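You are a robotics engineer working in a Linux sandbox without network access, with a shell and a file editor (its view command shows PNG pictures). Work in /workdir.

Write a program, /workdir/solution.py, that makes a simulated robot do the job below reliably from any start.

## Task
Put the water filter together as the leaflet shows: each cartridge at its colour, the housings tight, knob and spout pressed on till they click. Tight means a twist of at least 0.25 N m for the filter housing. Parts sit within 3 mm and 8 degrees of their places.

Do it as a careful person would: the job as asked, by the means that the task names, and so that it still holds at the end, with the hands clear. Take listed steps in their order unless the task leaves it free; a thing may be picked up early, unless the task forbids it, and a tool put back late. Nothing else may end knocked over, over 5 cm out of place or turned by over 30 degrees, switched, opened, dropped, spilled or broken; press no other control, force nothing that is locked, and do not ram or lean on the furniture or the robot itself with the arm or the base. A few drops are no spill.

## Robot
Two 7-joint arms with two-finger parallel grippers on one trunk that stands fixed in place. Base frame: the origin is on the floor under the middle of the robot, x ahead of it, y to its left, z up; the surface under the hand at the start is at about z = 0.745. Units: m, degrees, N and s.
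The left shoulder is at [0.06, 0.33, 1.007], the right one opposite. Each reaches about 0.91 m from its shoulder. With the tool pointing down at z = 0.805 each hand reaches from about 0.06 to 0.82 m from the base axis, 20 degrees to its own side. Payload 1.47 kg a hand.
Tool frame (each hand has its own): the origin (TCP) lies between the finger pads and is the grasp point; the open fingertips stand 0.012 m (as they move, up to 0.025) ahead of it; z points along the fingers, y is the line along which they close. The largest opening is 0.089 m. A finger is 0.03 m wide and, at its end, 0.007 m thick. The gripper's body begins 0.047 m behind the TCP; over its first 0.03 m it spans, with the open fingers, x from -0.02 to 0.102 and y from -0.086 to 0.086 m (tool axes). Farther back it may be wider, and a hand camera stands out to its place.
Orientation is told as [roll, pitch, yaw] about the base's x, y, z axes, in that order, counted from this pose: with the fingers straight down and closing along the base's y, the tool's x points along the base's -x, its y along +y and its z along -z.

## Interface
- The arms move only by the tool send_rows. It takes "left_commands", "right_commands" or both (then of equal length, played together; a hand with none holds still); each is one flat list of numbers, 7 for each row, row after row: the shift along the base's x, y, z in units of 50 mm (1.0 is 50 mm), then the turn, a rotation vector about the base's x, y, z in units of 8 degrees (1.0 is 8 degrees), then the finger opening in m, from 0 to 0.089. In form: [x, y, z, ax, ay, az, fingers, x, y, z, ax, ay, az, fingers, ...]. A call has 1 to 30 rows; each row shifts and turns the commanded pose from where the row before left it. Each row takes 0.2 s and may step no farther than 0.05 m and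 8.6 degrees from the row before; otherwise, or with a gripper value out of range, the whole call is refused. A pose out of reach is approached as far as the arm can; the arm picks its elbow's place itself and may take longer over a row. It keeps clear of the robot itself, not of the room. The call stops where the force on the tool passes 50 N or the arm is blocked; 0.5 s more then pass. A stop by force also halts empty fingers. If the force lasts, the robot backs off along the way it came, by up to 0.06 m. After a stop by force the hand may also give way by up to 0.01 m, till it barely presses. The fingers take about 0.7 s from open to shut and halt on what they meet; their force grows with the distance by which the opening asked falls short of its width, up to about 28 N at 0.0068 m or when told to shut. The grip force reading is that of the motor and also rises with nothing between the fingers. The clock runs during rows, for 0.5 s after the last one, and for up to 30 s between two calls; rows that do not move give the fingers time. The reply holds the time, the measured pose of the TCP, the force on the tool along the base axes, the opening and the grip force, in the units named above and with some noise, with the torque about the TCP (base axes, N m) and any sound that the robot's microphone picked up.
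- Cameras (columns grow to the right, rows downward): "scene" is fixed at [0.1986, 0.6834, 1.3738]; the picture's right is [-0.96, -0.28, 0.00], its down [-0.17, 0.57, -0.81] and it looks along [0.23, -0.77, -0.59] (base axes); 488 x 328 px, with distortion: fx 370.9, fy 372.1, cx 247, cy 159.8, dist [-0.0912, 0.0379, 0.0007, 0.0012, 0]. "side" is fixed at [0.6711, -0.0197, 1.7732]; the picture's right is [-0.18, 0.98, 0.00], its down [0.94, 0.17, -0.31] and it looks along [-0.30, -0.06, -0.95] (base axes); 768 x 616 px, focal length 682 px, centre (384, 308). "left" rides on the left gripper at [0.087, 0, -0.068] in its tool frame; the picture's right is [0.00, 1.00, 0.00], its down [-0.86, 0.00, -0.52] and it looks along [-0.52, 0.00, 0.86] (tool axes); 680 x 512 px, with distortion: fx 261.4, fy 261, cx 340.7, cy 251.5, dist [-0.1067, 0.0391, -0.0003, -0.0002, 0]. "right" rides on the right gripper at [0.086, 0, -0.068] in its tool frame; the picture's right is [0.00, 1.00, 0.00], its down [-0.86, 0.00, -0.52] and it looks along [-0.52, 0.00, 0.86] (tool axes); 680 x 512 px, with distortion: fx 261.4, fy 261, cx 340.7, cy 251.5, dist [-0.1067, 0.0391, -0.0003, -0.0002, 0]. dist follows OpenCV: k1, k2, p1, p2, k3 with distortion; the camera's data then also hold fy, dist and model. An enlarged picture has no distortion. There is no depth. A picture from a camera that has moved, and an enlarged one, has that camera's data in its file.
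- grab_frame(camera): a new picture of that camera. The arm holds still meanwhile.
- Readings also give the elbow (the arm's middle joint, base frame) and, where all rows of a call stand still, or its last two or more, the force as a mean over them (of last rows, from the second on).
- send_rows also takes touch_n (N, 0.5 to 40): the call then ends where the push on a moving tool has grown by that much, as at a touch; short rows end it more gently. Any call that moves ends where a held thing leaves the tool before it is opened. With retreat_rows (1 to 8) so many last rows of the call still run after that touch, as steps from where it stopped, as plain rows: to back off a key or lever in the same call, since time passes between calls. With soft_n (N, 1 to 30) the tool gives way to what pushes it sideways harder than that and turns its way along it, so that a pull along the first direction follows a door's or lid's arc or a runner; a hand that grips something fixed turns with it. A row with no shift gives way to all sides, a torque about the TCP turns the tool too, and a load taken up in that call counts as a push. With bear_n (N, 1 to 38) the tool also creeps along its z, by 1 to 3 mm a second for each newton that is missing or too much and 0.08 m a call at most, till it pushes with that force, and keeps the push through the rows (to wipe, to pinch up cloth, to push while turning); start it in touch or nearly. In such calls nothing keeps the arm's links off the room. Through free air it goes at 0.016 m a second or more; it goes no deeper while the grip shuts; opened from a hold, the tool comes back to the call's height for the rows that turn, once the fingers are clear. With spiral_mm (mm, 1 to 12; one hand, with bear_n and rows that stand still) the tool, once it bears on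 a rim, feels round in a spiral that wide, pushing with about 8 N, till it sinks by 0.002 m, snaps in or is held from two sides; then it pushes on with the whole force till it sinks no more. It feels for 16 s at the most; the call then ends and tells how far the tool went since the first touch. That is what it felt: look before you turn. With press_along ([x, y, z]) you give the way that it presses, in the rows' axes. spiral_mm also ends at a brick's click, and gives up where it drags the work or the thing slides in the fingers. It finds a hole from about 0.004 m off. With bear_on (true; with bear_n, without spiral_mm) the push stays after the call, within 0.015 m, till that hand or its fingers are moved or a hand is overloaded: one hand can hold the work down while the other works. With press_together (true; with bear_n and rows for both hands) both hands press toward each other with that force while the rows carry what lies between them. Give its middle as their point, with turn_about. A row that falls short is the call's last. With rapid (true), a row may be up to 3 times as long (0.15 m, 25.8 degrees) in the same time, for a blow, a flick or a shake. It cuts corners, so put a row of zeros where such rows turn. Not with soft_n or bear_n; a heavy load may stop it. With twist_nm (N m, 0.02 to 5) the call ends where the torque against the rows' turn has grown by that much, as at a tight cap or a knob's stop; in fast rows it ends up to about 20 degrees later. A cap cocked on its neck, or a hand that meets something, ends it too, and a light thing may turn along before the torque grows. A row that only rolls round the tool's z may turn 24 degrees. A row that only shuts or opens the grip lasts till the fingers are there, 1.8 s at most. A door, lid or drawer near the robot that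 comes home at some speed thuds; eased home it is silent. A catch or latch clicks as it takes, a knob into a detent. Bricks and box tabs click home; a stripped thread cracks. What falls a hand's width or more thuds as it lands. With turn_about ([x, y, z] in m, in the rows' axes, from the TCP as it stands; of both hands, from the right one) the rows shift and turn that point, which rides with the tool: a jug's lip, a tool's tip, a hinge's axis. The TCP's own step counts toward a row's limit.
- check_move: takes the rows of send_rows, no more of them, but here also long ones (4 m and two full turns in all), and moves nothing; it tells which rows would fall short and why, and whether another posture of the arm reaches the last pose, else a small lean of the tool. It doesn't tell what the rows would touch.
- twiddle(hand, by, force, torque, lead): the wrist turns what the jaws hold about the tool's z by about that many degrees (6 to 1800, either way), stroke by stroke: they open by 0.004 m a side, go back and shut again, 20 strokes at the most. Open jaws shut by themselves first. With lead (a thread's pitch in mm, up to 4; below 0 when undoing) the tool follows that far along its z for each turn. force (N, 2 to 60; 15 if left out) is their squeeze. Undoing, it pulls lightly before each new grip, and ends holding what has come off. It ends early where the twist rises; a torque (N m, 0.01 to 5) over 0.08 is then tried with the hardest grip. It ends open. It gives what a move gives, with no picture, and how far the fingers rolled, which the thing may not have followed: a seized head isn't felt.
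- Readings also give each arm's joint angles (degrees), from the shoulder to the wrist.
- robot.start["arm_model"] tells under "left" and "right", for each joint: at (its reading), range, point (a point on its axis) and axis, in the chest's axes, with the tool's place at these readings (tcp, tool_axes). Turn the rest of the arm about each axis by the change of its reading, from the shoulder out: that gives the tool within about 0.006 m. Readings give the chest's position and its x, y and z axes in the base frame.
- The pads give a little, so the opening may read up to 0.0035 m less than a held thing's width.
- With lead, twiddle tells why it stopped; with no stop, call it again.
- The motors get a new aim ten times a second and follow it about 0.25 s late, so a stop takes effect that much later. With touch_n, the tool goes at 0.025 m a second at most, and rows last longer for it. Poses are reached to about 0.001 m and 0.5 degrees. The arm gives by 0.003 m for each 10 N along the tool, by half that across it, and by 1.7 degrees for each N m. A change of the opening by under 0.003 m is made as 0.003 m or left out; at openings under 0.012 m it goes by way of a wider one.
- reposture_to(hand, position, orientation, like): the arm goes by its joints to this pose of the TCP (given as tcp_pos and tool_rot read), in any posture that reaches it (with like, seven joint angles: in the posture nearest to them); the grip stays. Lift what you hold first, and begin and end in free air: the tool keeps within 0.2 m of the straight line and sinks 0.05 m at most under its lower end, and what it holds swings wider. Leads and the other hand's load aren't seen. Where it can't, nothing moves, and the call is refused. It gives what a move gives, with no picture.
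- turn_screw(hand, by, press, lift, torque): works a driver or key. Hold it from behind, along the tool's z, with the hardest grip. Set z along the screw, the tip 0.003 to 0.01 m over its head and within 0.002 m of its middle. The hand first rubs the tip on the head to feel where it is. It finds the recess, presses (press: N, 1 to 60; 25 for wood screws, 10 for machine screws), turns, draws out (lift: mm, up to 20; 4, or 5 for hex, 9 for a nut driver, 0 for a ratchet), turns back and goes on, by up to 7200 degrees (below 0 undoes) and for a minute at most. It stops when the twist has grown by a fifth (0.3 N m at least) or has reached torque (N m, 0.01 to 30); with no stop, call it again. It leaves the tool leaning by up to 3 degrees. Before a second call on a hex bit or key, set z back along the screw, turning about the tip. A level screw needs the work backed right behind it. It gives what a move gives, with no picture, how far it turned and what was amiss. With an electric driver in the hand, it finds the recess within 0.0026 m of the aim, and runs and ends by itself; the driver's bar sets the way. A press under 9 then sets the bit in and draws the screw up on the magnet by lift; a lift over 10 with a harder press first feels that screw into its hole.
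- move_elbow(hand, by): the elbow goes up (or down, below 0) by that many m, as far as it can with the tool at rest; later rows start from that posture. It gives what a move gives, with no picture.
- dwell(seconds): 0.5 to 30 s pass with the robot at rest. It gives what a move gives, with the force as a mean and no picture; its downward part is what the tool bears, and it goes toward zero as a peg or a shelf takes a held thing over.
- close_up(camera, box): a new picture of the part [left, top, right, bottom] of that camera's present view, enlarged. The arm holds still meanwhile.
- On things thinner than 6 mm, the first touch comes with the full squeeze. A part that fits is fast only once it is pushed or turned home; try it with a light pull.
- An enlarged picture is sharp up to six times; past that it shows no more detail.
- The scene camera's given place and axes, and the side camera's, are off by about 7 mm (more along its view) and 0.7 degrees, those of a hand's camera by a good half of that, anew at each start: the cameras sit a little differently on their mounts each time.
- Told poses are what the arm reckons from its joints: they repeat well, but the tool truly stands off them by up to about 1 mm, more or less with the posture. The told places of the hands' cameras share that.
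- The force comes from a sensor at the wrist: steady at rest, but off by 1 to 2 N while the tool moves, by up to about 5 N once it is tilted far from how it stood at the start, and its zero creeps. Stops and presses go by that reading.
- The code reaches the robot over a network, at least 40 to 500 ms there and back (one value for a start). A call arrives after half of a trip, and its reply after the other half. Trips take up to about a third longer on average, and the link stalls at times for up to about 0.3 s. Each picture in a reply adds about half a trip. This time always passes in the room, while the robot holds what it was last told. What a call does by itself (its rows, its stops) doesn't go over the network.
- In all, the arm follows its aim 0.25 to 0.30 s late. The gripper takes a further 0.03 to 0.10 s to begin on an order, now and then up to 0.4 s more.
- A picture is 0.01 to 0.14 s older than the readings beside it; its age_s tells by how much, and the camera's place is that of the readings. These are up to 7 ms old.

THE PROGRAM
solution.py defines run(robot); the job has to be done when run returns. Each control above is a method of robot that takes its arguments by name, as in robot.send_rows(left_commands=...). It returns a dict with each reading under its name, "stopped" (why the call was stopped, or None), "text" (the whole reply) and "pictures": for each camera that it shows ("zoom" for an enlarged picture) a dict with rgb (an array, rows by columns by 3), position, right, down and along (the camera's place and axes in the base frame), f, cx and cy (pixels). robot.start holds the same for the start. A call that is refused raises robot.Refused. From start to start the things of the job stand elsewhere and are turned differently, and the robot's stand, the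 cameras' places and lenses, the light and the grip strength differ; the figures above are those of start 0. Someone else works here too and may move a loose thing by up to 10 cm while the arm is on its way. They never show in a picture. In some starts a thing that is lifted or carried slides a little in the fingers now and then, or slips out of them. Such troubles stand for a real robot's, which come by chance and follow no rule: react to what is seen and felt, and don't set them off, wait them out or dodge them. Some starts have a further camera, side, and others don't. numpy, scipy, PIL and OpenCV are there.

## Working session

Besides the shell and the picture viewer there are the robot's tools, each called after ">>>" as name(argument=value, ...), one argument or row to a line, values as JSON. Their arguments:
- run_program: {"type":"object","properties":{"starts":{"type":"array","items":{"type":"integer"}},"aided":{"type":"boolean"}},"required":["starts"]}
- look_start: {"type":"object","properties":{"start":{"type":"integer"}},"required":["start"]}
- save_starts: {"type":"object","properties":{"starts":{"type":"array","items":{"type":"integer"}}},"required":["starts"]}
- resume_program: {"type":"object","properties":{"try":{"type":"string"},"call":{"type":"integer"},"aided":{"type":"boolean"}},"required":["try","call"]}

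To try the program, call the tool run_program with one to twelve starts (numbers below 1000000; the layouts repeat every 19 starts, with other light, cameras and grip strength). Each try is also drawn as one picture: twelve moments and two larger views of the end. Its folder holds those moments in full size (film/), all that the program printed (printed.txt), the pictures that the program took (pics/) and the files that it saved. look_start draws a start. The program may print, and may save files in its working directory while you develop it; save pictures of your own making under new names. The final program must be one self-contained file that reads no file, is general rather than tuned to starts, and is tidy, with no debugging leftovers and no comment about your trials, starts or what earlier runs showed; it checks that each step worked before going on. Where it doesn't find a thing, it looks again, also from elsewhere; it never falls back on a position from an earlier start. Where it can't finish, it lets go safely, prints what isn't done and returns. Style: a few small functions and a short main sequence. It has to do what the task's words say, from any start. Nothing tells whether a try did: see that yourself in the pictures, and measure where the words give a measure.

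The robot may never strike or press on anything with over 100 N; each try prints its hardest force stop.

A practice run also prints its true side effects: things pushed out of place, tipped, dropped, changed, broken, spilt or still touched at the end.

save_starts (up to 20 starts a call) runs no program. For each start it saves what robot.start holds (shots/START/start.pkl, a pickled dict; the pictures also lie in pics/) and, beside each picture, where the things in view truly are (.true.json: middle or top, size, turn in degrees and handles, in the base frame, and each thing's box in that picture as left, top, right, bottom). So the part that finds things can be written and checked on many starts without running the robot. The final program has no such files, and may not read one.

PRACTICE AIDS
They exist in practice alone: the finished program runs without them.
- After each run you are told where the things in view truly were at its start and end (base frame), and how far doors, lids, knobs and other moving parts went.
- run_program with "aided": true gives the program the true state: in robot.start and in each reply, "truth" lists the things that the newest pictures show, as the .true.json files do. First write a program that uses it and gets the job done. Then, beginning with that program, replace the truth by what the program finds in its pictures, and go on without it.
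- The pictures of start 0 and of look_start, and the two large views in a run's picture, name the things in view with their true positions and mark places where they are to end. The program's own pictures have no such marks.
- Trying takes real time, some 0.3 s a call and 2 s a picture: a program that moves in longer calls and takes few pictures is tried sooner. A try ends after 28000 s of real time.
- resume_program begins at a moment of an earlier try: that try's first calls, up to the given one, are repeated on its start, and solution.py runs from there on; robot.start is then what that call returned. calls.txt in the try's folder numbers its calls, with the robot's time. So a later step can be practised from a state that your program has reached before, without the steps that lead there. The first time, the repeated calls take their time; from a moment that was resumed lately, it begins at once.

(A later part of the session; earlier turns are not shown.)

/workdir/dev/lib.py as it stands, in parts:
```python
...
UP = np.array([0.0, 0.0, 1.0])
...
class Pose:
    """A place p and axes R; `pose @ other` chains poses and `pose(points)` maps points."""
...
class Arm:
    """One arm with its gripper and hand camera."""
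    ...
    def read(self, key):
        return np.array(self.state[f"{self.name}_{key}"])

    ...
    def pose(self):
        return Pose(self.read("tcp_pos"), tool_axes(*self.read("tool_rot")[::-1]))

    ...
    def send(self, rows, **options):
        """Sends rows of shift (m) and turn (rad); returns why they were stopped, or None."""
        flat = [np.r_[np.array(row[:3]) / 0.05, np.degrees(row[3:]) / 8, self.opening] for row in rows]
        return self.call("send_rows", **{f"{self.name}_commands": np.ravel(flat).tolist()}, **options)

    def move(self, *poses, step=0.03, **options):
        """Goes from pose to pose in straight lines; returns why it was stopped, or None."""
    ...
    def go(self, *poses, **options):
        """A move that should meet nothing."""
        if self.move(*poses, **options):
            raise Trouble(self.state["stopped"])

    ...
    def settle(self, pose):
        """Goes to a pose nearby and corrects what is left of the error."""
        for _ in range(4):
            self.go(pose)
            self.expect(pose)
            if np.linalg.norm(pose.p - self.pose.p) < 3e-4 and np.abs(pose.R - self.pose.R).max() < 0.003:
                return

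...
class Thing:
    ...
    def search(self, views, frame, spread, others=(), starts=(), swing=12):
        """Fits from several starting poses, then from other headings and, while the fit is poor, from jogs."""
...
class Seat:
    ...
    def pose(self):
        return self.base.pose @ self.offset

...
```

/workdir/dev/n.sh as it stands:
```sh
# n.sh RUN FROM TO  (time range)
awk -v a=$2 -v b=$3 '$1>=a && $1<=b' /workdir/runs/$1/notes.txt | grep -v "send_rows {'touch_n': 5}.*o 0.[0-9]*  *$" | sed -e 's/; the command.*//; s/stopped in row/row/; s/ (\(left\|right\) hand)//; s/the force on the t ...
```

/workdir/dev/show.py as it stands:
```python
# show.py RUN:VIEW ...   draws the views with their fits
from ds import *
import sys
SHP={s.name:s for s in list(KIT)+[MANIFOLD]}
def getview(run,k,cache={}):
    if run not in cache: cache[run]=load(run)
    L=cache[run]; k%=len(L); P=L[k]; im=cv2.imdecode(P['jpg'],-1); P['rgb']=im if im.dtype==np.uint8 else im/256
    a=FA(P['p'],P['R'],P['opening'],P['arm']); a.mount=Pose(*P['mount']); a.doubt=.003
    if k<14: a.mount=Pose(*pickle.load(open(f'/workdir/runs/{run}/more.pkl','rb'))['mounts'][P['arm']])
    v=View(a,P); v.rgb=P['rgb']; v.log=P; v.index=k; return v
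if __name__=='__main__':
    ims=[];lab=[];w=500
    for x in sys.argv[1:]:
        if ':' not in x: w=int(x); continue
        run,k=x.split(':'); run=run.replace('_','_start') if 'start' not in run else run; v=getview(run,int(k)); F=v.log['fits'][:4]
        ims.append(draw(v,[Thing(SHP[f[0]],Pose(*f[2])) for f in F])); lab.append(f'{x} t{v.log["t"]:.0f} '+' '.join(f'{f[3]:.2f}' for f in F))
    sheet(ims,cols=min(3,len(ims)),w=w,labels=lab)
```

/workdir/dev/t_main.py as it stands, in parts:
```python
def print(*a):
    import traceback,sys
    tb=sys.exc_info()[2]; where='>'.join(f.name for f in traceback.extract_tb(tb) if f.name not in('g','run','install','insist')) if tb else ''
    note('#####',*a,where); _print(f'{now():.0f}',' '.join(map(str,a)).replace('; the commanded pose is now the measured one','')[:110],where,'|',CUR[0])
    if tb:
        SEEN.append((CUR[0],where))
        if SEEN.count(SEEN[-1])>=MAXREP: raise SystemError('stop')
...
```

>>> run_program(
  starts=[66,67,68,69,70,71,72,73],
)

```text
start 66: the program ran to its end; ended at 1690 s after 717 calls; force stops 0; side effects: none; picture: runs/042_start66/film.png
truly, at the start (base frame, m): seal ring middle [0.394, 0.177, 0.758], turned 5.0 degrees; sediment cartridge middle [0.678, 0.288, 0.792], turned 4.0 degrees; cartridge stopper middle [0.611, 0.151, 0.757], turned -123.0 degrees; seal ring middle [0.401, 0.09, 0.758], turned 5.0 degrees; carbon cartridge middle [0.522, 0.299, 0.792], turned -158.0 degrees; cartridge stopper middle [0.587, 0.361, 0.757], turned -38.0 degrees; seal ring middle [0.409, 0.004, 0.758], turned 5.0 degrees; ceramic cartridge middle [0.598, 0.276, 0.792], turned -106.0 degrees; cartridge stopper middle [0.686, 0.182, 0.757], turned -43.0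 degrees; filter housing middle [0.689, -0.229, 0.771], turned 75.0 degrees; filter housing middle [0.599, -0.325, 0.771], turned 127.0 degrees; filter housing middle [0.5, -0.208, 0.771], turned 93.0 degrees; swan spout middle [0.654, -0.12, 0.835], turned -99.0 degrees; tap knob middle [0.417, -0.129, 0.755], turned 125.0 degrees; red studded roller middle [0.42, 0.66, 0.76], turned -90.0 degrees; end knob middle [0.415, 0.732, 0.757], turned 0.0 degrees
truly, at the end (base frame, m): seal ring middle [0.525, 0.171, 0.777], turned 1.0 degrees; sediment cartridge middle [0.525, 0.17, 0.834], turned -16.0 degrees; cartridge stopper middle [0.526, 0.0, 0.887], turned -150.0 degrees; seal ring middle [0.525, 0.085, 0.777], turned 9.0 degrees; carbon cartridge middle [0.525, 0.085, 0.834], turned 172.0 degrees; cartridge stopper middle [0.525, 0.085, 0.888], turned -66.0 degrees; seal ring middle [0.525, 0.0, 0.777], turned 15.0 degrees; ceramic cartridge middle [0.525, 0.0, 0.834], turned -138.0 degrees; cartridge stopper middle [0.526, 0.17, 0.888], turned -52.0 degrees; filter housing middle [0.525, 0.0, 0.85], turned 145.0 degrees; filter housing middle [0.525, 0.085, 0.85], turned 156.0 degrees; filter housing middle [0.525, 0.17, 0.85], turned -174.0 degrees; swan spout middle [0.549, -0.106, 0.854], turned -89.0 degrees; tap knob middle [0.499, -0.078, 0.785], turned -14.0 degrees; spout stand middle [0.655, -0.105, 0.759], turned -98.0 degrees; ribbed roller middle [0.405, 0.51, 0.765], turned -90.0 degrees
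560 Trouble with the stopper: the fingers did not close on it take>pick_up>seize | stop-car

start 67: the program ran to its end; ended at 1531 s after 680 calls; force stops 0; side effects: none; picture: runs/042_start67/film.png
truly, at the start (base frame, m): seal ring middle [0.354, 0.027, 0.758], turned -3.0 degrees; sediment cartridge middle [0.559, 0.171, 0.792], turned -115.0 degrees; cartridge stopper middle [0.467, 0.145, 0.757], turned -101.0 degrees; seal ring middle [0.35, -0.06, 0.758], turned -3.0 degrees; carbon cartridge middle [0.45, 0.303, 0.792], turned -42.0 degrees; cartridge stopper middle [0.597, 0.03, 0.757], turned 61.0 degrees; seal ring middle [0.345, -0.147, 0.758], turned -3.0 degrees; ceramic cartridge middle [0.583, 0.101, 0.792], turned -100.0 degrees; cartridge stopper middle [0.471, 0.215, 0.757], turned -85.0 degrees; filter housing middle [0.7, -0.341, 0.771], turned -146.0 degrees; filter housing middle [0.528, -0.405, 0.771], turned -140.0 degrees; filter housing middle [0.505, -0.268, 0.771], turned -57.0 degrees; swan spout middle [0.584, -0.183, 0.835], turned -93.0 degrees; tap knob middle [0.325, -0.23, 0.755], turned -4.0 degrees; seal rest middle [0.35, -0.06, 0.75], turned -93.0 degrees; spout stand middle [0.584, -0.168, 0.759], turned -93.0 degrees
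truly, at the end (base frame, m): seal ring middle [0.475, -0.015, 0.777], turned -8.0 degrees; sediment cartridge middle [0.475, 0.07, 0.834], turned -115.0 degrees; cartridge stopper middle [0.476, -0.1, 0.887], turned -131.0 degrees; seal ring middle [0.475, -0.101, 0.777], turned -13.0 degrees; carbon cartridge middle [0.475, -0.015, 0.834], turned -84.0 degrees; cartridge stopper middle [0.475, 0.07, 0.887], turned 61.0 degrees; seal ring middle [0.475, 0.07, 0.777], turned 32.0 degrees; ceramic cartridge middle [0.475, -0.1, 0.834], turned -129.0 degrees; cartridge stopper middle [0.475, -0.015, 0.887], turned -105.0 degrees; filter housing middle [0.475, 0.07, 0.85], turned 168.0 degrees; filter housing middle [0.475, -0.015, 0.85], turned 135.0 degrees; filter housing middle [0.475, -0.1, 0.85], turned 179.0 degrees; swan spout middle [0.5, -0.206, 0.854], turned -89.0 degrees; tap knob middle [0.449, -0.178, 0.785], turned -165.0 degrees; spout stand middle [0.584, -0.169, 0.759], turned -93.0 degrees; ribbed roller middle [0.355, 0.41, 0.765], turned -90.0 degrees

start 68: the program ran to its end; ended at 2087 s after 950 calls; force stops 0; side effects: none; picture: runs/042_start68/film.png
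truly, at the start (base frame, m): seal ring middle [0.474, 0.055, 0.758], turned 3.0 degrees; sediment cartridge middle [0.659, 0.269, 0.792], turned 165.0 degrees; cartridge stopper middle [0.72, 0.042, 0.757], turned -178.0 degrees; seal ring middle [0.479, -0.031, 0.758], turned 3.0 degrees; carbon cartridge middle [0.602, 0.304, 0.792], turned 103.0 degrees; cartridge stopper middle [0.558, 0.212, 0.757], turned 75.0 degrees; seal ring middle [0.485, -0.118, 0.758], turned 3.0 degrees; ceramic cartridge middle [0.687, 0.133, 0.792], turned -121.0 degrees; cartridge stopper middle [0.703, -0.069, 0.757], turned 83.0 degrees; filter housing middle [0.721, -0.389, 0.771], turned -7.0 degrees; filter housing middle [0.592, -0.387, 0.815], turned -24.0 degrees; filter housing middle [0.595, -0.281, 0.771], turned 87.0 degrees; swan spout middle [0.726, -0.191, 0.835], turned -123.0 degrees; tap knob middle [0.488, -0.223, 0.755], turned -72.0 degrees; seal rest middle [0.479, -0.031, 0.75], turned -87.0 degrees; ribbed roller middle [0.455, 0.41, 0.765], turned -90.0 degrees
truly, at the end (base frame, m): seal ring middle [0.575, 0.07, 0.777], turned -14.0 degrees; sediment cartridge middle [0.575, 0.07, 0.834], turned 144.0 degrees; cartridge stopper middle [0.574, -0.1, 0.888], turned 172.0 degrees; seal ring middle [0.575, -0.099, 0.777], turned -35.0 degrees; carbon cartridge middle [0.575, -0.015, 0.834], turned 73.0 degrees; cartridge stopper middle [0.576, 0.069, 0.887], turned 54.0 degrees; seal ring middle [0.575, -0.015, 0.777], turned -42.0 degrees; ceramic cartridge middle [0.575, -0.1, 0.834], turned -141.0 degrees; cartridge stopper middle [0.576, -0.015, 0.887], turned 93.0 degrees; filter housing middle [0.575, -0.1, 0.85], turned -96.0 degrees; filter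 housing middle [0.575, 0.07, 0.85], turned 21.0 degrees; filter housing middle [0.575, -0.015, 0.85], turned 66.0 degrees; swan spout middle [0.6, -0.206, 0.854], turned -87.0 degrees; tap knob middle [0.549, -0.178, 0.785], turned 158.0 degrees; spout stand middle [0.734, -0.177, 0.759], turned -123.0 degrees; seal rest middle [0.487, -0.036, 0.75], turned -86.0 degrees
159 Trouble with the ring: stopped in row 6 (right hand): the held thing left the tool take>pick_up>rise>go | ring+0.09
310 Trouble with the ring: the fingers did not close on it take>pick_up>seize | ring+0.09
1438 Trouble with the housing: it is not where it was take>pick_up>find_again | hous-0.09
1983 Trouble with the spout: it does not click press | spou-0.16

start 69: the program ran to its end; ended at 1721 s after 750 calls; force stops 0; side effects: none; picture: runs/042_start69/film.png
truly, at the start (base frame, m): seal ring middle [0.462, 0.033, 0.758], turned -8.0 degrees; sediment cartridge middle [0.737, 0.091, 0.792], turned 54.0 degrees; cartridge stopper middle [0.462, 0.121, 0.757], turned -8.0 degrees; seal ring middle [0.45, -0.053, 0.758], turned -8.0 degrees; carbon cartridge middle [0.667, 0.185, 0.792], turned -106.0 degrees; cartridge stopper middle [0.496, 0.189, 0.757], turned -38.0 degrees; seal ring middle [0.438, -0.14, 0.758], turned -8.0 degrees; ceramic cartridge middle [0.567, 0.166, 0.792], turned -93.0 degrees; cartridge stopper middle [0.69, 0.329, 0.757], turned -65.0 degrees; filter housing middle [0.651, -0.247, 0.815], turned 9.0 degrees; filter housing middle [0.66, -0.377, 0.771], turned -138.0 degrees; filter housing middle [0.494, -0.363, 0.771], turned -16.0 degrees; swan spout middle [0.727, -0.065, 0.835], turned -68.0 degrees; tap knob middle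 [0.41, -0.28, 0.755], turned -139.0 degrees; seal rest middle [0.45, -0.053, 0.75], turned -98.0 degrees
truly, at the end (base frame, m): seal ring middle [0.575, 0.07, 0.777], turned 3.0 degrees; sediment cartridge middle [0.575, 0.07, 0.834], turned 43.0 degrees; cartridge stopper middle [0.576, -0.015, 0.888], turned -28.0 degrees; seal ring middle [0.575, -0.016, 0.777], turned 4.0 degrees; carbon cartridge middle [0.575, -0.015, 0.834], turned -127.0 degrees; cartridge stopper middle [0.576, -0.1, 0.887], turned -27.0 degrees; seal ring middle [0.575, -0.1, 0.777], turned -11.0 degrees; ceramic cartridge middle [0.575, -0.1, 0.834], turned -103.0 degrees; cartridge stopper middle [0.576, 0.07, 0.887], turned -96.0 degrees; filter housing middle [0.575, 0.07, 0.85], turned 42.0 degrees; filter housing middle [0.575, -0.015, 0.85], turned 68.0 degrees; filter housing middle [0.575, -0.1, 0.85], turned 55.0 degrees; swan spout middle [0.6, -0.206, 0.854], turned -88.0 degrees; tap knob middle [0.549, -0.178, 0.785], turned 101.0 degrees; spout stand middle [0.721, -0.05, 0.759], turned -68.0 degrees; seal rest middle [0.449, -0.049, 0.75], turned -98.0 degrees
668 Trouble with the stopper: it is not where it was take>pick_up>find_again | stop-cer

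start 70: the program ran to its end; ended at 1901 s after 743 calls; force stops 0; side effects: none; picture: runs/042_start70/film.png
truly, at the start (base frame, m): seal ring middle [0.414, 0.13, 0.758], turned -7.0 degrees; sediment cartridge middle [0.714, 0.266, 0.792], turned -13.0 degrees; cartridge stopper middle [0.675, 0.192, 0.757], turned 157.0 degrees; seal ring middle [0.403, 0.044, 0.758], turned -7.0 degrees; carbon cartridge middle [0.608, 0.348, 0.792], turned 112.0 degrees; cartridge stopper middle [0.478, 0.299, 0.757], turned -30.0 degrees; seal ring middle [0.392, -0.043, 0.758], turned -7.0 degrees; ceramic cartridge middle [0.548, 0.285, 0.792], turned -15.0 degrees; cartridge stopper middle [0.432, 0.229, 0.757], turned -124.0 degrees; filter housing middle [0.562, -0.174, 0.771], turned -118.0 degrees; filter housing middle [0.63, -0.295, 0.771], turned 123.0 degrees; filter housing middle [0.422, -0.181, 0.771], turned 63.0 degrees; swan spout middle [0.635, -0.004, 0.835], turned -110.0 degrees; tap knob middle [0.35, -0.133, 0.755], turned -153.0 degrees; brown studded roller middle [0.415, 0.585, 0.76], turned -90.0 degrees; red studded roller middle [0.42, 0.66, 0.76], turned -90.0 degrees
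truly, at the end (base frame, m): seal ring middle [0.525, 0.169, 0.777], turned 4.0 degrees; sediment cartridge middle [0.525, 0.17, 0.834], turned -23.0 degrees; cartridge stopper middle [0.525, 0.17, 0.887], turned 146.0 degrees; seal ring middle [0.525, 0.085, 0.777], turned -17.0 degrees; carbon cartridge middle [0.525, 0.085, 0.834], turned 82.0 degrees; cartridge stopper middle [0.526, 0.085, 0.887], turned -59.0 degrees; seal ring middle [0.525, 0.0, 0.777], turned 76.0 degrees; ceramic cartridge middle [0.527, 0.002, 0.835], turned -46.0 degrees; cartridge stopper middle [0.53, 0.004, 0.887], turned -165.0 degrees; filter housing middle [0.53, 0.005, 0.856], turned 150.0 degrees; filter housing middle [0.525, 0.085, 0.85], turned 158.0 degrees; filter housing middle [0.525, 0.17, 0.85], turned -175.0 degrees; swan spout middle [0.635, -0.004, 0.835], turned -110.0 degrees; tap knob middle [0.35, -0.133, 0.755], turned -153.0 degrees; spout stand middle [0.641, 0.011, 0.759], turned -110.0 degrees; leaflet middle [0.832, -0.038, 0.878], turned -93.0 degrees
317 Trouble with the ring: stopped in row 10 (right hand): the held thing left the tool take>pick_up>rise>go | ring-0.09
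1506 Trouble with the housing: it does not sit in its place put>check_seated | hous-0.09
1603 Trouble with the housing: it is not in sight take | hous-0.09
1673 Trouble with the housing: it is not in sight take | hous-0.09
1750 Trouble with the housing: it is not in sight take | hous-0.09
1829 Trouble with the housing: it is not in sight take | hous-0.09
1900 Trouble with the housing: it is not in sight take | hous-0.09

start 71: the program ran to its end; ended at 1569 s after 615 calls; force stops 0; side effects: none; picture: runs/042_start71/film.png
truly, at the start (base frame, m): seal ring middle [0.399, 0.067, 0.758], turned -1.0 degrees; sediment cartridge middle [0.652, 0.172, 0.792], turned -146.0 degrees; cartridge stopper middle [0.38, 0.375, 0.757], turned 149.0 degrees; seal ring middle [0.397, -0.02, 0.758], turned -1.0 degrees; carbon cartridge middle [0.459, 0.38, 0.792], turned -58.0 degrees; cartridge stopper middle [0.662, 0.284, 0.757], turned -114.0 degrees; seal ring middle [0.395, -0.107, 0.758], turned -1.0 degrees; ceramic cartridge middle [0.5, 0.271, 0.792], turned -146.0 degrees; cartridge stopper middle [0.667, 0.448, 0.757], turned 87.0 degrees; filter housing middle [0.709, -0.207, 0.771], turned -180.0 degrees; filter housing middle [0.538, -0.336, 0.771], turned 88.0 degrees; filter housing middle [0.551, -0.223, 0.771], turned 118.0 degrees; swan spout middle [0.648, 0.017, 0.835], turned -67.0 degrees; tap knob middle [0.474, -0.135, 0.755], turned 53.0 degrees; seal rest middle [0.397, -0.02, 0.75], turned -91.0 degrees; spout stand middle [0.643, 0.031, 0.759], turned -67.0 degrees
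truly, at the end (base frame, m): seal ring middle [0.525, 0.17, 0.777], turned 9.0 degrees; sediment cartridge middle [0.525, 0.17, 0.834], turned -157.0 degrees; cartridge stopper middle [0.525, 0.17, 0.888], turned 119.0 degrees; seal ring middle [0.525, 0.085, 0.777], turned -9.0 degrees; carbon cartridge middle [0.525, 0.085, 0.834], turned -99.0 degrees; cartridge stopper middle [0.526, 0.085, 0.887], turned -143.0 degrees; seal ring middle [0.525, 0.0, 0.777], turned -6.0 degrees; ceramic cartridge middle [0.525, 0.0, 0.834], turned -175.0 degrees; cartridge stopper middle [0.525, 0.0, 0.887], turned -83.0 degrees; filter housing middle [0.525, 0.085, 0.85], turned 157.0 degrees; filter housing middle [0.525, 0.0, 0.85], turned 179.0 degrees; filter housing middle [0.525, 0.17, 0.85], turned -174.0 degrees; swan spout middle [0.549, -0.106, 0.854], turned -90.0 degrees; tap knob middle [0.499, -0.078, 0.785], turned 92.0 degrees; seal rest middle [0.396, -0.019, 0.75], turned -91.0 degrees; spout stand middle [0.642, 0.03, 0.759], turned -67.0 degrees

start 72: the program ran to its end; ended at 1669 s after 637 calls; force stops 0; side effects: none; picture: runs/042_start72/film.png
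truly, at the start (base frame, m): seal ring middle [0.468, 0.149, 0.758], turned -10.0 degrees; sediment cartridge middle [0.664, 0.21, 0.792], turned 139.0 degrees; cartridge stopper middle [0.56, 0.424, 0.757], turned -97.0 degrees; seal ring middle [0.453, 0.064, 0.758], turned -10.0 degrees; carbon cartridge middle [0.571, 0.353, 0.792], turned -150.0 degrees; cartridge stopper middle [0.447, 0.349, 0.757], turned -43.0 degrees; seal ring middle [0.438, -0.022, 0.758], turned -10.0 degrees; ceramic cartridge middle [0.544, 0.229, 0.792], turned 32.0 degrees; cartridge stopper middle [0.712, 0.129, 0.757], turned 90.0 degrees; filter housing middle [0.807, -0.237, 0.771], turned 65.0 degrees; filter housing middle [0.642, -0.31, 0.771], turned 78.0 degrees; filter housing middle [0.594, -0.198, 0.815], turned 29.0 degrees; swan spout middle [0.671, -0.105, 0.835], turned -101.0 degrees; tap knob middle [0.454, -0.122, 0.755], turned -98.0 degrees; seal rest middle [0.453, 0.064, 0.75], turned -100.0 degrees; ribbed roller middle [0.455, 0.51, 0.765], turned -90.0 degrees
truly, at the end (base frame, m): seal ring middle [0.575, 0.085, 0.777], turned -24.0 degrees; sediment cartridge middle [0.575, 0.17, 0.834], turned 130.0 degrees; cartridge stopper middle [0.575, 0.17, 0.887], turned -126.0 degrees; seal ring middle [0.575, 0.0, 0.777], turned -4.0 degrees; carbon cartridge middle [0.575, 0.085, 0.835], turned 180.0 degrees; cartridge stopper middle [0.576, 0.085, 0.887], turned -74.0 degrees; seal ring middle [0.576, 0.17, 0.777], turned 7.0 degrees; ceramic cartridge middle [0.575, 0.0, 0.834], turned -129.0 degrees; cartridge stopper middle [0.575, 0.0, 0.887], turned 68.0 degrees; filter housing middle [0.575, 0.0, 0.85], turned 60.0 degrees; filter housing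 middle [0.575, 0.085, 0.85], turned 160.0 degrees; filter housing middle [0.575, 0.17, 0.85], turned 47.0 degrees; swan spout middle [0.599, -0.106, 0.854], turned -90.0 degrees; tap knob middle [0.549, -0.078, 0.785], turned 141.0 degrees; spout stand middle [0.674, -0.089, 0.759], turned -101.0 degrees; seal rest middle [0.453, 0.063, 0.75], turned -99.0 degrees

start 73: the program ran to its end; ended at 1643 s after 668 calls; force stops 0; side effects: none; picture: runs/042_start73/film.png
truly, at the start (base frame, m): seal ring middle [0.451, 0.047, 0.758], turned 7.0 degrees; sediment cartridge middle [0.645, 0.106, 0.792], turned -78.0 degrees; cartridge stopper middle [0.682, 0.027, 0.757], turned 168.0 degrees; seal ring middle [0.462, -0.039, 0.758], turned 7.0 degrees; carbon cartridge middle [0.639, 0.195, 0.792], turned 31.0 degrees; cartridge stopper middle [0.462, 0.229, 0.757], turned 116.0 degrees; seal ring middle [0.473, -0.125, 0.758], turned 7.0 degrees; ceramic cartridge middle [0.562, 0.158, 0.792], turned 153.0 degrees; cartridge stopper middle [0.689, -0.069, 0.757], turned -16.0 degrees; filter housing middle [0.728, -0.349, 0.771], turned 97.0 degrees; filter housing middle [0.554, -0.433, 0.771], turned 51.0 degrees; filter housing middle [0.562, -0.316, 0.771], turned 90.0 degrees; swan spout middle [0.741, -0.173, 0.835], turned -65.0 degrees; tap knob middle [0.469, -0.215, 0.755], turned -76.0 degrees; red studded roller middle [0.47, 0.51, 0.76], turned -90.0 degrees; end knob middle [0.465, 0.582, 0.757], turned 0.0 degrees
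truly, at the end (base frame, m): seal ring middle [0.575, 0.02, 0.777], turned 13.0 degrees; sediment cartridge middle [0.575, 0.02, 0.834], turned -88.0 degrees; cartridge stopper middle [0.575, -0.15, 0.887], turned -148.0 degrees; seal ring middle [0.575, -0.065, 0.777], turned -4.0 degrees; carbon cartridge middle [0.575, -0.065, 0.834], turned 1.0 degrees; cartridge stopper middle [0.576, 0.02, 0.887], turned 96.0 degrees; seal ring middle [0.575, -0.15, 0.777], turned -4.0 degrees; ceramic cartridge middle [0.575, -0.15, 0.834], turned 131.0 degrees; cartridge stopper middle [0.576, -0.065, 0.887], turned 13.0 degrees; filter housing middle [0.575, -0.065, 0.85], turned 68.0 degrees; filter housing middle [0.575, 0.02, 0.85], turned 176.0 degrees; filter housing middle [0.575, -0.15, 0.85], turned 7.0 degrees; swan spout middle [0.599, -0.256, 0.854], turned -89.0 degrees; tap knob middle [0.549, -0.228, 0.785], turned -147.0 degrees; spout stand middle [0.735, -0.158, 0.759], turned -65.0 degrees; ribbed roller middle [0.455, 0.36, 0.765], turned -90.0 degrees
```

```bash
cd /workdir; sh dev/n.sh 042_start70 1380 1610 200; echo; sh dev/n.sh 042_start70 280 480 170 | grep -v stock
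```

```text
1384 c511 l {'touch_n': 3} [0.5256 0.0844 0.9443] F [ 0.8 -0.2 0.2] o 0.0 row 15: TOUCH
1384 c511 touch_top 0.0
1386 c512 screw 
1386 c512 ===== hous-0.09
1386 c512 choose housing [ 0.564 -0.175 0.771] right tilt 0 roll -44 cpu 0.8
1409 c519 fit find_again v71 housing 0.72 d [-0.1 -0.3 0. ] r [ 0. 0. -0.5] at [ 0.625 -0.2069 0.771 ] tilt 90
1422 c526 seize 0.0487 [0.062 0.0012 0.0147]
1426 c527 choose housing [0.42 0.05 1.07] left tilt 45 roll -1 cpu 0.1
1440 c533 fit hand_over v72 housing 0.76 d [ 0.7 -0.3 0.9] r [-0.6 0.2 -0.5] at [4.207e-01 9.000e-04 1.022e+00] tilt 46
1453 c540 seize 0.0487 [-1.000e-04 4.000e-04 1.402e-01]
1456 c542 hand_over 
1470 c547 fit line_up v73 housing 0.74 d [-0.5 -0.1 -1.1] r [-0.1 -0.1 -0. ] at [ 0.5246 -0.0014 0.9196] tilt 0
1470 c547 fit line_up v73 manifold 0.59 d [0.3 0.6 0. ] r [ 0. 0. -0.1] at [0.526 0.0852 0.775 ] tilt 0
1476 c552 fit line_up v74 housing 0.74 d [ 0. -0. -0.] r [ 0. -0. 0.] at [5.257e-01 5.000e-04 9.206e-01] tilt 0
1476 c552 fit line_up v74 manifold 0.60 d [1. 1. 0.] r [ 0. 0. -0.1] at [0.5267 0.0857 0.775 ] tilt 0
1489 c557 l {'touch_n': 4} [0.5274 0.0012 1.0043] F [ 0.5 -0.2 -1.1] o 0.0487 
1496 c558 l {'touch_n': 4} [0.5274 0.0012 0.9459] F [ 0.7 -0.2 -1.2] o 0.0487 
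1499 c559 l {'touch_n': 4} [0.5278 0.001 0.9282] F [ 0.7 -0.3 -0.7] o 0.0487 
1502 c560 l {'bear_n': 15} [ 5.293e-01 -1.000e-04 9.216e-01] F [-0.2 1.9 14.5] o 0.0487 
1502 c560 lower [ 1.9 -0.7 -7.5]
1506 c563 fit check_seated v75 housing 0.43 d [5.3 4. 0. ] r [0. 0. 1.8] at [0.5309 0.0037 0.7878] tilt 0
1506 c563 ##### Trouble with the housing: it does not sit in its place put>check_seated
1510 c564 ===== hous-0.09
1571 c594 fit examine v82 spout 0.57 d [-0.3 0.6 0.5] r [0.2 0.1 0.1] at [0.6461 0.0263 0.756 ] tilt 3
1603 c604 fit examine v84 housing 0.41 d [ 2.2 3.9 -1.2] r [-7.3 3.5 3.8] at [0.5279 0.0036 0.7866] tilt 8
1603 c604 stock v76 [('kno', 0.349, -0.132, 0.754, 0), ('spo', 0.645, 0.022, 0.832, 2)]
1603 c604 ##### Trouble with the housing: it is not in sight take
1603 c604 ===== hous-0.09

281 c114 r {'touch_n': 3} [0.5116 0.1017 0.8247] F [ 0.2 -0.1 0.5] o 0.0113 
284 c117 fit check_seated v21 ring 0.76 d [-0.9 -0. 0. ] r [ 0. 0. -0.] at [0.5248 0.0846 0.775 ] tilt 0
284 c117 put 
284 c117 ===== ring-0.09
284 c117 choose ring [ 0.392 -0.042 0.758] right tilt 0 roll -4 cpu 0.1
303 c122 fit find_again v22 ring 0.84 d [-2.4 0.8 0. ] r [0. 0. 0.1] at [ 0.3897 -0.0412 0.756 ] tilt 0
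315 c129 seize 0.0113 [0.0001 0.022 0.026 ]
317 c130 r {} [ 0.3758 -0.0245 1.0191] F [ 0.5 -0.3 0.3] o 0.0 row 10: the held thing left the tool
317 c130 ##### Trouble with the ring: row 10: the held thing left the tool
320 c132 ===== ring-0.09
382 c162 fit examine v29 spout 0.61 d [ 0.1 -1. 0.7] r [-0.2 -0.1 -0. ] at [0.6464 0.0257 0.7562] tilt 3
414 c172 fit examine v31 ring 0.88 d [ 0.8 -0.7 -2. ] r [-31.8 -3.6 148.1] at [ 0.3788 -0.0276 0.754 ] tilt 24
414 c172 choose ring [ 0.378 -0.027 0.758] left tilt 24 roll -18 cpu 0.4
437 c178 fit find_again v33 ring 0.69 d [-0.8 -0.3 0. ] r [-0. 0. 4.1] at [ 0.378 -0.0279 0.756 ] tilt 24
450 c185 seize 0.0113 [-0.0002 0.0215 0.0255]
465 c189 fit line_up v34 ring 0.80 d [-0.6 -1.1 -0.1] r [-0.7 -0.1 0. ] at [ 0.5244 -0.0012 0.8263] tilt 1
465 c189 fit line_up v34 manifold 0.82 d [-1.3 -0.1 0. ] r [ 0. 0. -0.1] at [0.5244 0.0845 0.775 ] tilt 0
476 c194 l {'touch_n': 3} [0.5437 0.0112 0.824 ] F [ 0.4 -0.1 -0.1] o 0.0113 
479 c197 fit check_seated v35 ring 0.83 d [-1.6 -0.3 0. ] r [ 0. 0. -0.] at [ 5.24e-01 -7.00e-04 7.75e-01] tilt 0
479 c197 put 
479 c197 ===== sedi+0.09
479 c197 choose sediment cartridge [0.715 0.266 0.792] left tilt 0 roll -4 cpu 0.1
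```

```bash
cd /workdir; cat > dev/hl.py <<'E'
import glob,re,sys
for d in sorted(glob.glob('/workdir/runs/'+(sys.argv[1] if len(sys.argv)>1 else '042')+'*')):
    try: L=open(d+'/notes.txt').read().split('\n')
    except: continue
    cur=''; out=[]
    for i,l in enumerate(L):
        if '=====' in l: cur=l.split()[-1]
        if cur.startswith('hous'):
            if 'line_up' in l and 'manifold' in l: m=re.search(r'manifold (\S+) d \[(.*?)\]',l); man=f'm{m[1]}({" ".join(m[2].split()[:2])})'
            if ' lower ' in l:
                f=re.search(r'(\w) send_rows.*F \[(.*?)\]',L[i-1]); c=re.search(r'housing (\S+) d \[(.*?)\]',L[i+1])
                out.append(f'{cur[4:]}{f[1]} {man} L{" ".join(l.split("[")[1][:-1].split())} F{" ".join(f[2].split()[:2])} c{c[1]+"("+" ".join(c[2].split()[:2])+")" if c else ""}')
    if out: print(d[-11:],' | '.join(out))
E
python dev/hl.py 042; python dev/hl.py 038; cd dev; python show.py 042_70:73 042_70:74 042_70:75 042_70:84 042_70:85 042_70:69 640
```

```text
042_start66 +0.09l m0.68(0. -0.8) L3.6 -1.6 0. F0.3 -0.6 c0.58(1.6 -1.7) | +0.00l m0.73(0.2 1.8) L1.6 -0.9 -1.1 F-3.2 0.6 c0.73(2.3 0.5) | -0.09l m0.46(-0. 0.5) L1.6 -3.1 0.1 F0.2 -1.8 c0.72(0.4 -1.6)
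042_start67 +0.09l m0.70(-0.7 0.3) L1.1 -0.5 0.2 F-7.3 5. c0.53(0.7 -0.2) | +0.00l m0.60(-0.3 0.6) L0.1 0. -2.1 F-4.7 4.6 c0.69(-0. 0.2) | -0.09l m0.61(-0.3 -0.9) L-0.3 1.6 -0.7 F-5.7 6.4 c0.68(0.4 -0.1)
042_start68 +0.09r m0.51(-0.5 -0.2) L1.3 0.1 -0.7 F-7.5 -3.8 c0.70(1.4 -0.1) | +0.00l m0.67(2.1 -1.2) L-0. 0.2 -1.2 F-7.5 4.8 c0.67(2.1 -0.6) | -0.09l m0.72(1.1 0.5) L0.3 -0.6 -1.7 F-7.1 4.7 c0.65(-0.5 1.8)
042_start69 +0.09r m0.57(0.3 -0.5) L1.1 -0.6 -0.4 F-3.3 -1.8 c0.80(0.2 0.3) | +0.00l m0.61(0. 1.) L0.2 -1. -0.8 F-7.3 4.3 c0.68(0.6 -0.3) | -0.09l m0.37(1.1 -0.6) L0.2 0.5 -3.3 F-5.3 4.7 c0.76(-0.1 0.1)
042_start70 +0.09l m0.46(0.5 0.6) L-0.3 -1.9 0.8 F-7.4 0.1 c0.67(0.5 -1.3) | +0.00l m0.36(-0.1 1.6) L-0.9 -1.1 -1.4 F-6.7 3.7 c0.70(-0.3 -1.2) | -0.09l m0.60(1. 1.) L1.9 -0.7 -7.5 F-0.2 1.9 c0.43(5.3 4.)
042_start71 +0.09l m0.54(0.4 1.2) L2.8 -1. 0.2 F-1.2 1.6 c0.67(0.3 -0.3) | +0.00l m0.70(-1.2 -1.5) L0.9 1. -0.2 F-5.2 4.4 c0.72(-0.4 -0.5) | -0.09l m0.62(0.5 1.5) L-0.8 -1.7 0.3 F-4.9 4.1 c0.63(-0.8 0.2)
042_start72 +0.09l m0.61(0.4 -0.4) L-0.8 0.4 -2.9 F-8.1 1.9 c0.68(0.1 -0.1) | +0.00l m0.56(0.6 1.3) L-0.4 -2. 0.6 F-6.9 3.5 c0.74(0.6 -0.8) | -0.09l m0.76(0.6 0.5) L-0.6 -1.2 -3. F-6.9 3.4 c0.67(0.6 -0.6)
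042_start73 +0.09l m0.62(-1. -0.5) L1.6 -0.9 1.2 F-5.3 4.1 c0.66(-0.1 -1.) | +0.00l m0.53(-0.3 -0.3) L-0.7 -0.5 -1. F-5.7 5.2 c0.70(-0.6 -0.9) | -0.09l m0.68(1.3 -0.4) L-1.5 -0.3 -1.5 F-9. 7.5 c0.74(-0.7 0.)
038_start39 +0.09l m0.68(0.1 1.3) L1.1 -0.5 0.5 F-6.9 2.1 c0.66(1.6 0.3) | +0.00l m0.64(1. 1.5) L0.3 -1. -0.1 F-6.8 3.4 c0.68(1. 0.2) | -0.09l m0.51(0.2 1.1) L1.4 -3.3 -1.1 F-0.1 -1.6 c0.68(1.6 -3.8)
038_start47 +0.09l m0.68(0.8 -0.5) L1.2 -0.1 0.3 F-7.2 2.1 c0.62(2.3 -1.1) | +0.00l m0.72(0.4 2.4) L-0.2 -1.9 0.2 F-7.6 3.2 c0.59(1.3 -1.6) | -0.09l m0.74(0.4 -0.5) L1.1 -0.8 1.1 F-6.6 4.4 c0.72(1.2 -1.4)
/038_start5 +0.09r m0.64(0.2 -0.1) L-0.8 0.7 -0.3 F-5.1 -1.8 c0.64(0.2 1.1) | +0.00l m0.70(0. -1.8) L1.5 -3.6 -1.3 F0.4 -0.9 c0.48(-1.2 -1.7) | -0.09l m0.83(0.7 -0.1) L-0.4 0.8 -1. F-5.7 6.9 c0.75(0.4 0.3)
```

View /workdir/view/m1.png

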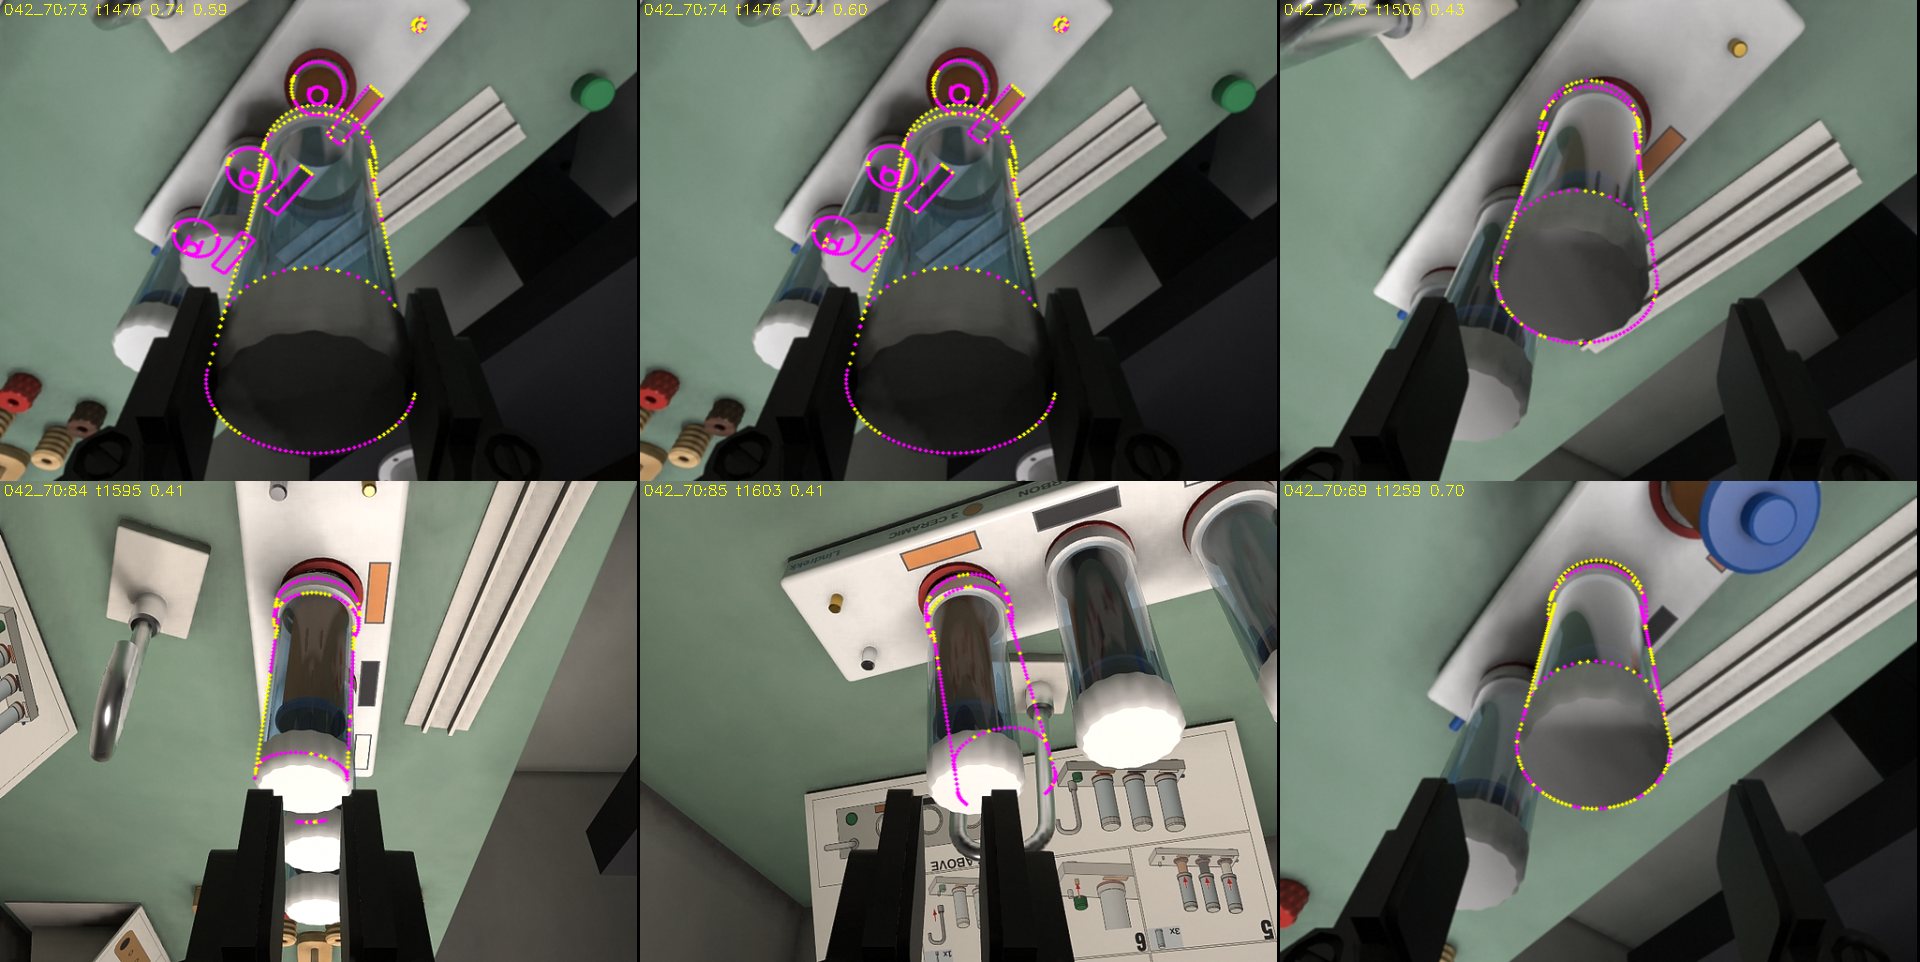

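```bash
cd /workdir; cat dev/mkres.py; awk '$2>1465 && $2<1512' runs/042_start70/calls.txt | tr '\n' ';'
cat > dev/t_seat.py <<'E'
def run(robot):
    arm=Arm(robot,'left'); arm.opening=0; P=arm.pose; print('start',P.p,arm.read('opening'))
    goal=P+-(.133)*UP; goal=goal+(-.0017,-.0007,0)
    arm.move(goal+.005*UP,step=.002,touch_n=4); arm.settle(goal+.004*UP); F0=arm.read('wrist_force')
    def st(): return f'{((arm.pose.p-goal.p)*1000).round(1)} F{(arm.read("wrist_force")-F0).round(1)}'
    for d in ((0,0),(1,0),(2,0),(3,0),(-1,0),(-2,0),(-3,0),(0,1),(0,2),(0,3),(0,-1),(0,-2),(0,-3),(0,0)):
        g=goal+np.r_[d,0]/1000
        arm.settle(g+.004*UP); arm.move(g+-.005*UP,step=.001,touch_n=3); a=st()
        arm.send([np.zeros(6)]*8,bear_n=6,press_along=[0,0,-1]); b=st()
        print(d,'touch',a,'bear',b)
        arm.go(Pose((*arm.pose.p[:2],g.p[2]+.004),g.R))
E
cat dev/lib.py dev/t_seat.py > solution.py
```

```text
# mkres.py RUN BODY : builds solution.py = lib + hooks + state of RUN + BODY
import sys,pickle,numpy as np,glob
runs=sys.argv[1].split(',')
S={}
for run in runs:
    m=pickle.load(open(f'/workdir/runs/{run}/more.pkl','rb'))
    S[run]=dict(mounts={k:(v[0].tolist(),v[1].tolist()) for k,v in m['mounts'].items()},manifold=(m['manifold'][0].tolist(),m['manifold'][1].tolist()))
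src=''.join(open(f).read() for f in sorted(glob.glob('/workdir/src/*.py')))
open('/workdir/dev/lib.py','w').write(src)
open('/workdir/solution.py','w').write(src+open('/workdir/dev/hooks.py').read()+f'\nSTATE={S[runs[0]]!r}\n'+'''
def restore(robot):
    robot.start['pictures']={n:robot.grab_frame(camera=n)['pictures'][n] for n in('left','right')}
    b=Bench(robot); b.manifold=Thing(MANIFOLD,Pose(*STATE['manifold'])); b.wall=-.42
    for a in b.arms: a.mount=Pose(*STATE['mounts'][a.name]); a.doubt=.003; a.opening=float(a.read('opening'))
    b.clutter=b.manifold.pose(grid((-0.05, 0.05), (-0.195, 0.125), (-0.028, 0), step=0.005))
    return b
'''+open(f'/workdir/dev/{sys.argv[2]}.py').read())
564 1465.8 s reposture_to;565 1469.9 s send_rows;566 1470.3 s close_up;567 1472.0 s send_rows;568 1473.4 s send_rows;569 1474.8 s send_rows;570 1476.1 s send_rows;571 1476.7 s close_up;572 1478.3 s send_rows;573 1479.6 s send_rows;574 1481.0 s send_rows;575 1482.4 s send_rows;576 1489.3 s send_rows;577 1496.3 s send_rows;578 1499.2 s send_rows;579 1502.2 s send_rows;580 1504.1 s send_rows;581 1506.1 s send_rows;582 1506.5 s close_up;583 1509.8 s send_rows;584 1511.6 s send_rows;
```

>>> resume_program(
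  try="042_start70",
  call=575,
)

```text
start 70: the program ran to its end; ended at 1678 s after 105 calls; force stops 0; side effects: wf housing0 is still touched; picture: runs/043_start70/film.png
truly, at the start (base frame, m): seal ring middle [0.414, 0.13, 0.758], turned -7.0 degrees; sediment cartridge middle [0.714, 0.266, 0.792], turned -13.0 degrees; cartridge stopper middle [0.675, 0.192, 0.757], turned 157.0 degrees; seal ring middle [0.403, 0.044, 0.758], turned -7.0 degrees; carbon cartridge middle [0.608, 0.348, 0.792], turned 112.0 degrees; cartridge stopper middle [0.478, 0.299, 0.757], turned -30.0 degrees; seal ring middle [0.392, -0.043, 0.758], turned -7.0 degrees; ceramic cartridge middle [0.548, 0.285, 0.792], turned -15.0 degrees; cartridge stopper middle [0.432, 0.229, 0.757], turned -124.0 degrees; filter housing middle [0.562, -0.174, 0.771], turned -118.0 degrees; filter housing middle [0.63, -0.295, 0.771], turned 123.0 degrees; filter housing middle [0.422, -0.181, 0.771], turned 63.0 degrees; swan spout middle [0.635, -0.004, 0.835], turned -110.0 degrees; tap knob middle [0.35, -0.133, 0.755], turned -153.0 degrees; brown studded roller middle [0.415, 0.585, 0.76], turned -90.0 degrees; red studded roller middle [0.42, 0.66, 0.76], turned -90.0 degrees
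truly, at the end (base frame, m): seal ring middle [0.525, 0.169, 0.777], turned 4.0 degrees; sediment cartridge middle [0.525, 0.17, 0.834], turned -23.0 degrees; cartridge stopper middle [0.525, 0.17, 0.887], turned 146.0 degrees; seal ring middle [0.525, 0.085, 0.777], turned -17.0 degrees; carbon cartridge middle [0.525, 0.085, 0.834], turned 82.0 degrees; cartridge stopper middle [0.526, 0.085, 0.887], turned -59.0 degrees; seal ring middle [0.525, 0.0, 0.777], turned 76.0 degrees; ceramic cartridge middle [0.525, 0.0, 0.834], turned -42.0 degrees; cartridge stopper middle [0.526, 0.0, 0.887], turned -161.0 degrees; filter housing middle [0.525, 0.0, 0.857], turned 150.0 degrees; filter housing middle [0.525, 0.085, 0.85], turned 158.0 degrees; filter housing middle [0.525, 0.17, 0.85], turned -175.0 degrees; swan spout middle [0.635, -0.004, 0.835], turned -110.0 degrees; tap knob middle [0.35, -0.133, 0.755], turned -153.0 degrees; spout stand middle [0.641, 0.011, 0.759], turned -110.0 degrees; seal rest middle [0.403, 0.044, 0.75], turned -98.0 degrees
start [5.273e-01 9.000e-04 1.062e+00] 0.0487
(0, 0) touch [ 0.  -1.7 -1.1] F[ 1.6 -2.5 -0.1] bear [ 0.1 -1.7 -1.1] F[-2.6 -1.3  6.5]
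(1, 0) touch [ 1.3 -0.3 -0.2] F[-0.1  0.1  1.5] bear [ 1.6 -0.5 -0.2] F[-0.2  0.   4.9]
(2, 0) touch [ 2.6  0.4 -0.6] F[0.1 0.  0.8] bear [ 3.4 -0.8 -1. ] F[-0.3 -0.4  6. ]
(3, 0) touch [ 4.1 -0.3 -0.9] F[-0.6 -0.4  0.9] bear [ 4.4 -0.5 -1. ] F[-0.6 -0.3  5.8]
(-1, 0) touch [-0.2 -1.3 -1.3] F[ 1.7 -1.8 -0.2] bear [-0.2 -1.3 -1.3] F[ 0.5 -1.1  6. ]
(-2, 0) touch [-1.9  0.2 -0.8] F[-0.3  0.1  0.8] bear [-1.2 -0.1 -0.7] F[-1.6  1.2  5.3]
(-3, 0) touch [-0.6 -0.7 -1.2] F[ 3.3 -1.5 -0.8] bear [-0.6 -0.7 -1.2] F[ 2.6 -0.7  5.5]
(0, 1) touch [ 0.1  0.5 -0.6] F[-0.3 -0.1  1. ] bear [ 0.9  0.1 -1. ] F[-0.5 -0.3  4.8]
(0, 2) touch [ 0.8  2.2 -1.3] F[-0.2  0.1  0.9] bear [ 0.9  1.4 -1.3] F[-0.5  1.1  4.8]
(0, 3) touch [ 0.3  2.6 -1.1] F[-0.2  0.1  1.1] bear [ 0.8  2.4 -1.2] F[-0.2 -0.2  4.7]
(0, -1) touch [-0.5 -0.6 -1.1] F[-0.9 -0.1  0. ] bear [-0.4 -0.6 -1.2] F[-2.6  1.2  4.9]
(0, -2) touch [ 0.8 -1.8 -0.7] F[-0.3  0.1  0.3] bear [-0.4 -1.2 -1.4] F[-4.2  3.5  6.1]
(0, -3) touch [-0.3 -0.9 -1. ] F[-0.8  2.6  0.5] bear [-0.3 -0.9 -1.1] F[-4.4  5.9  5.8]
(0, 0) touch [-0.4 -0.7 -0.9] F[-0.2 -0.1  0.5] bear [-0.3 -0.7 -0.9] F[-4.1  1.3  6.8]
```

```bash
cd /workdir; cat > dev/t_seat.py <<'E'
def run(robot):
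    arm=Arm(robot,'left'); arm.opening=0; P=arm.pose; print('start',P.p,arm.read('opening'))
    goal=P+-(.133)*UP; goal=goal+(-.002,-.0016,0)
    arm.move(goal+.005*UP,step=.002,touch_n=4); arm.settle(goal+.004*UP); F0=arm.read('wrist_force')
    def st(): return f'{((arm.pose.p-goal.p)*1000).round(1)} F{(arm.read("wrist_force")-F0).round(1)}'
    for d in ((2,1.6),(0,0),(3,0),(-2,2),(0,3),(-3,-1),(1,-3),(0.5,0.5),(3,3)):
        g=goal+np.r_[d,0]/1000
        arm.settle(g+.004*UP); arm.move(g,step=.002,touch_n=4); a=st(); t=arm.state['time_s']
        arm.send([np.zeros(6)]*10,bear_n=8,press_along=[0,0,-1],spiral_mm=4); b=st()
        print(d,'touch',a,'spiral',b,round(arm.state['time_s']-t,1),arm.state['stopped'],[l for l in arm.state['text'].split('\n') if ':' not in l[:22] or 'heard' in l][:3])
        arm.go(Pose((*arm.pose.p[:2],g.p[2]+.004),g.R))
E
cat dev/lib.py dev/t_seat.py > solution.py
```

```text
(no output)
```

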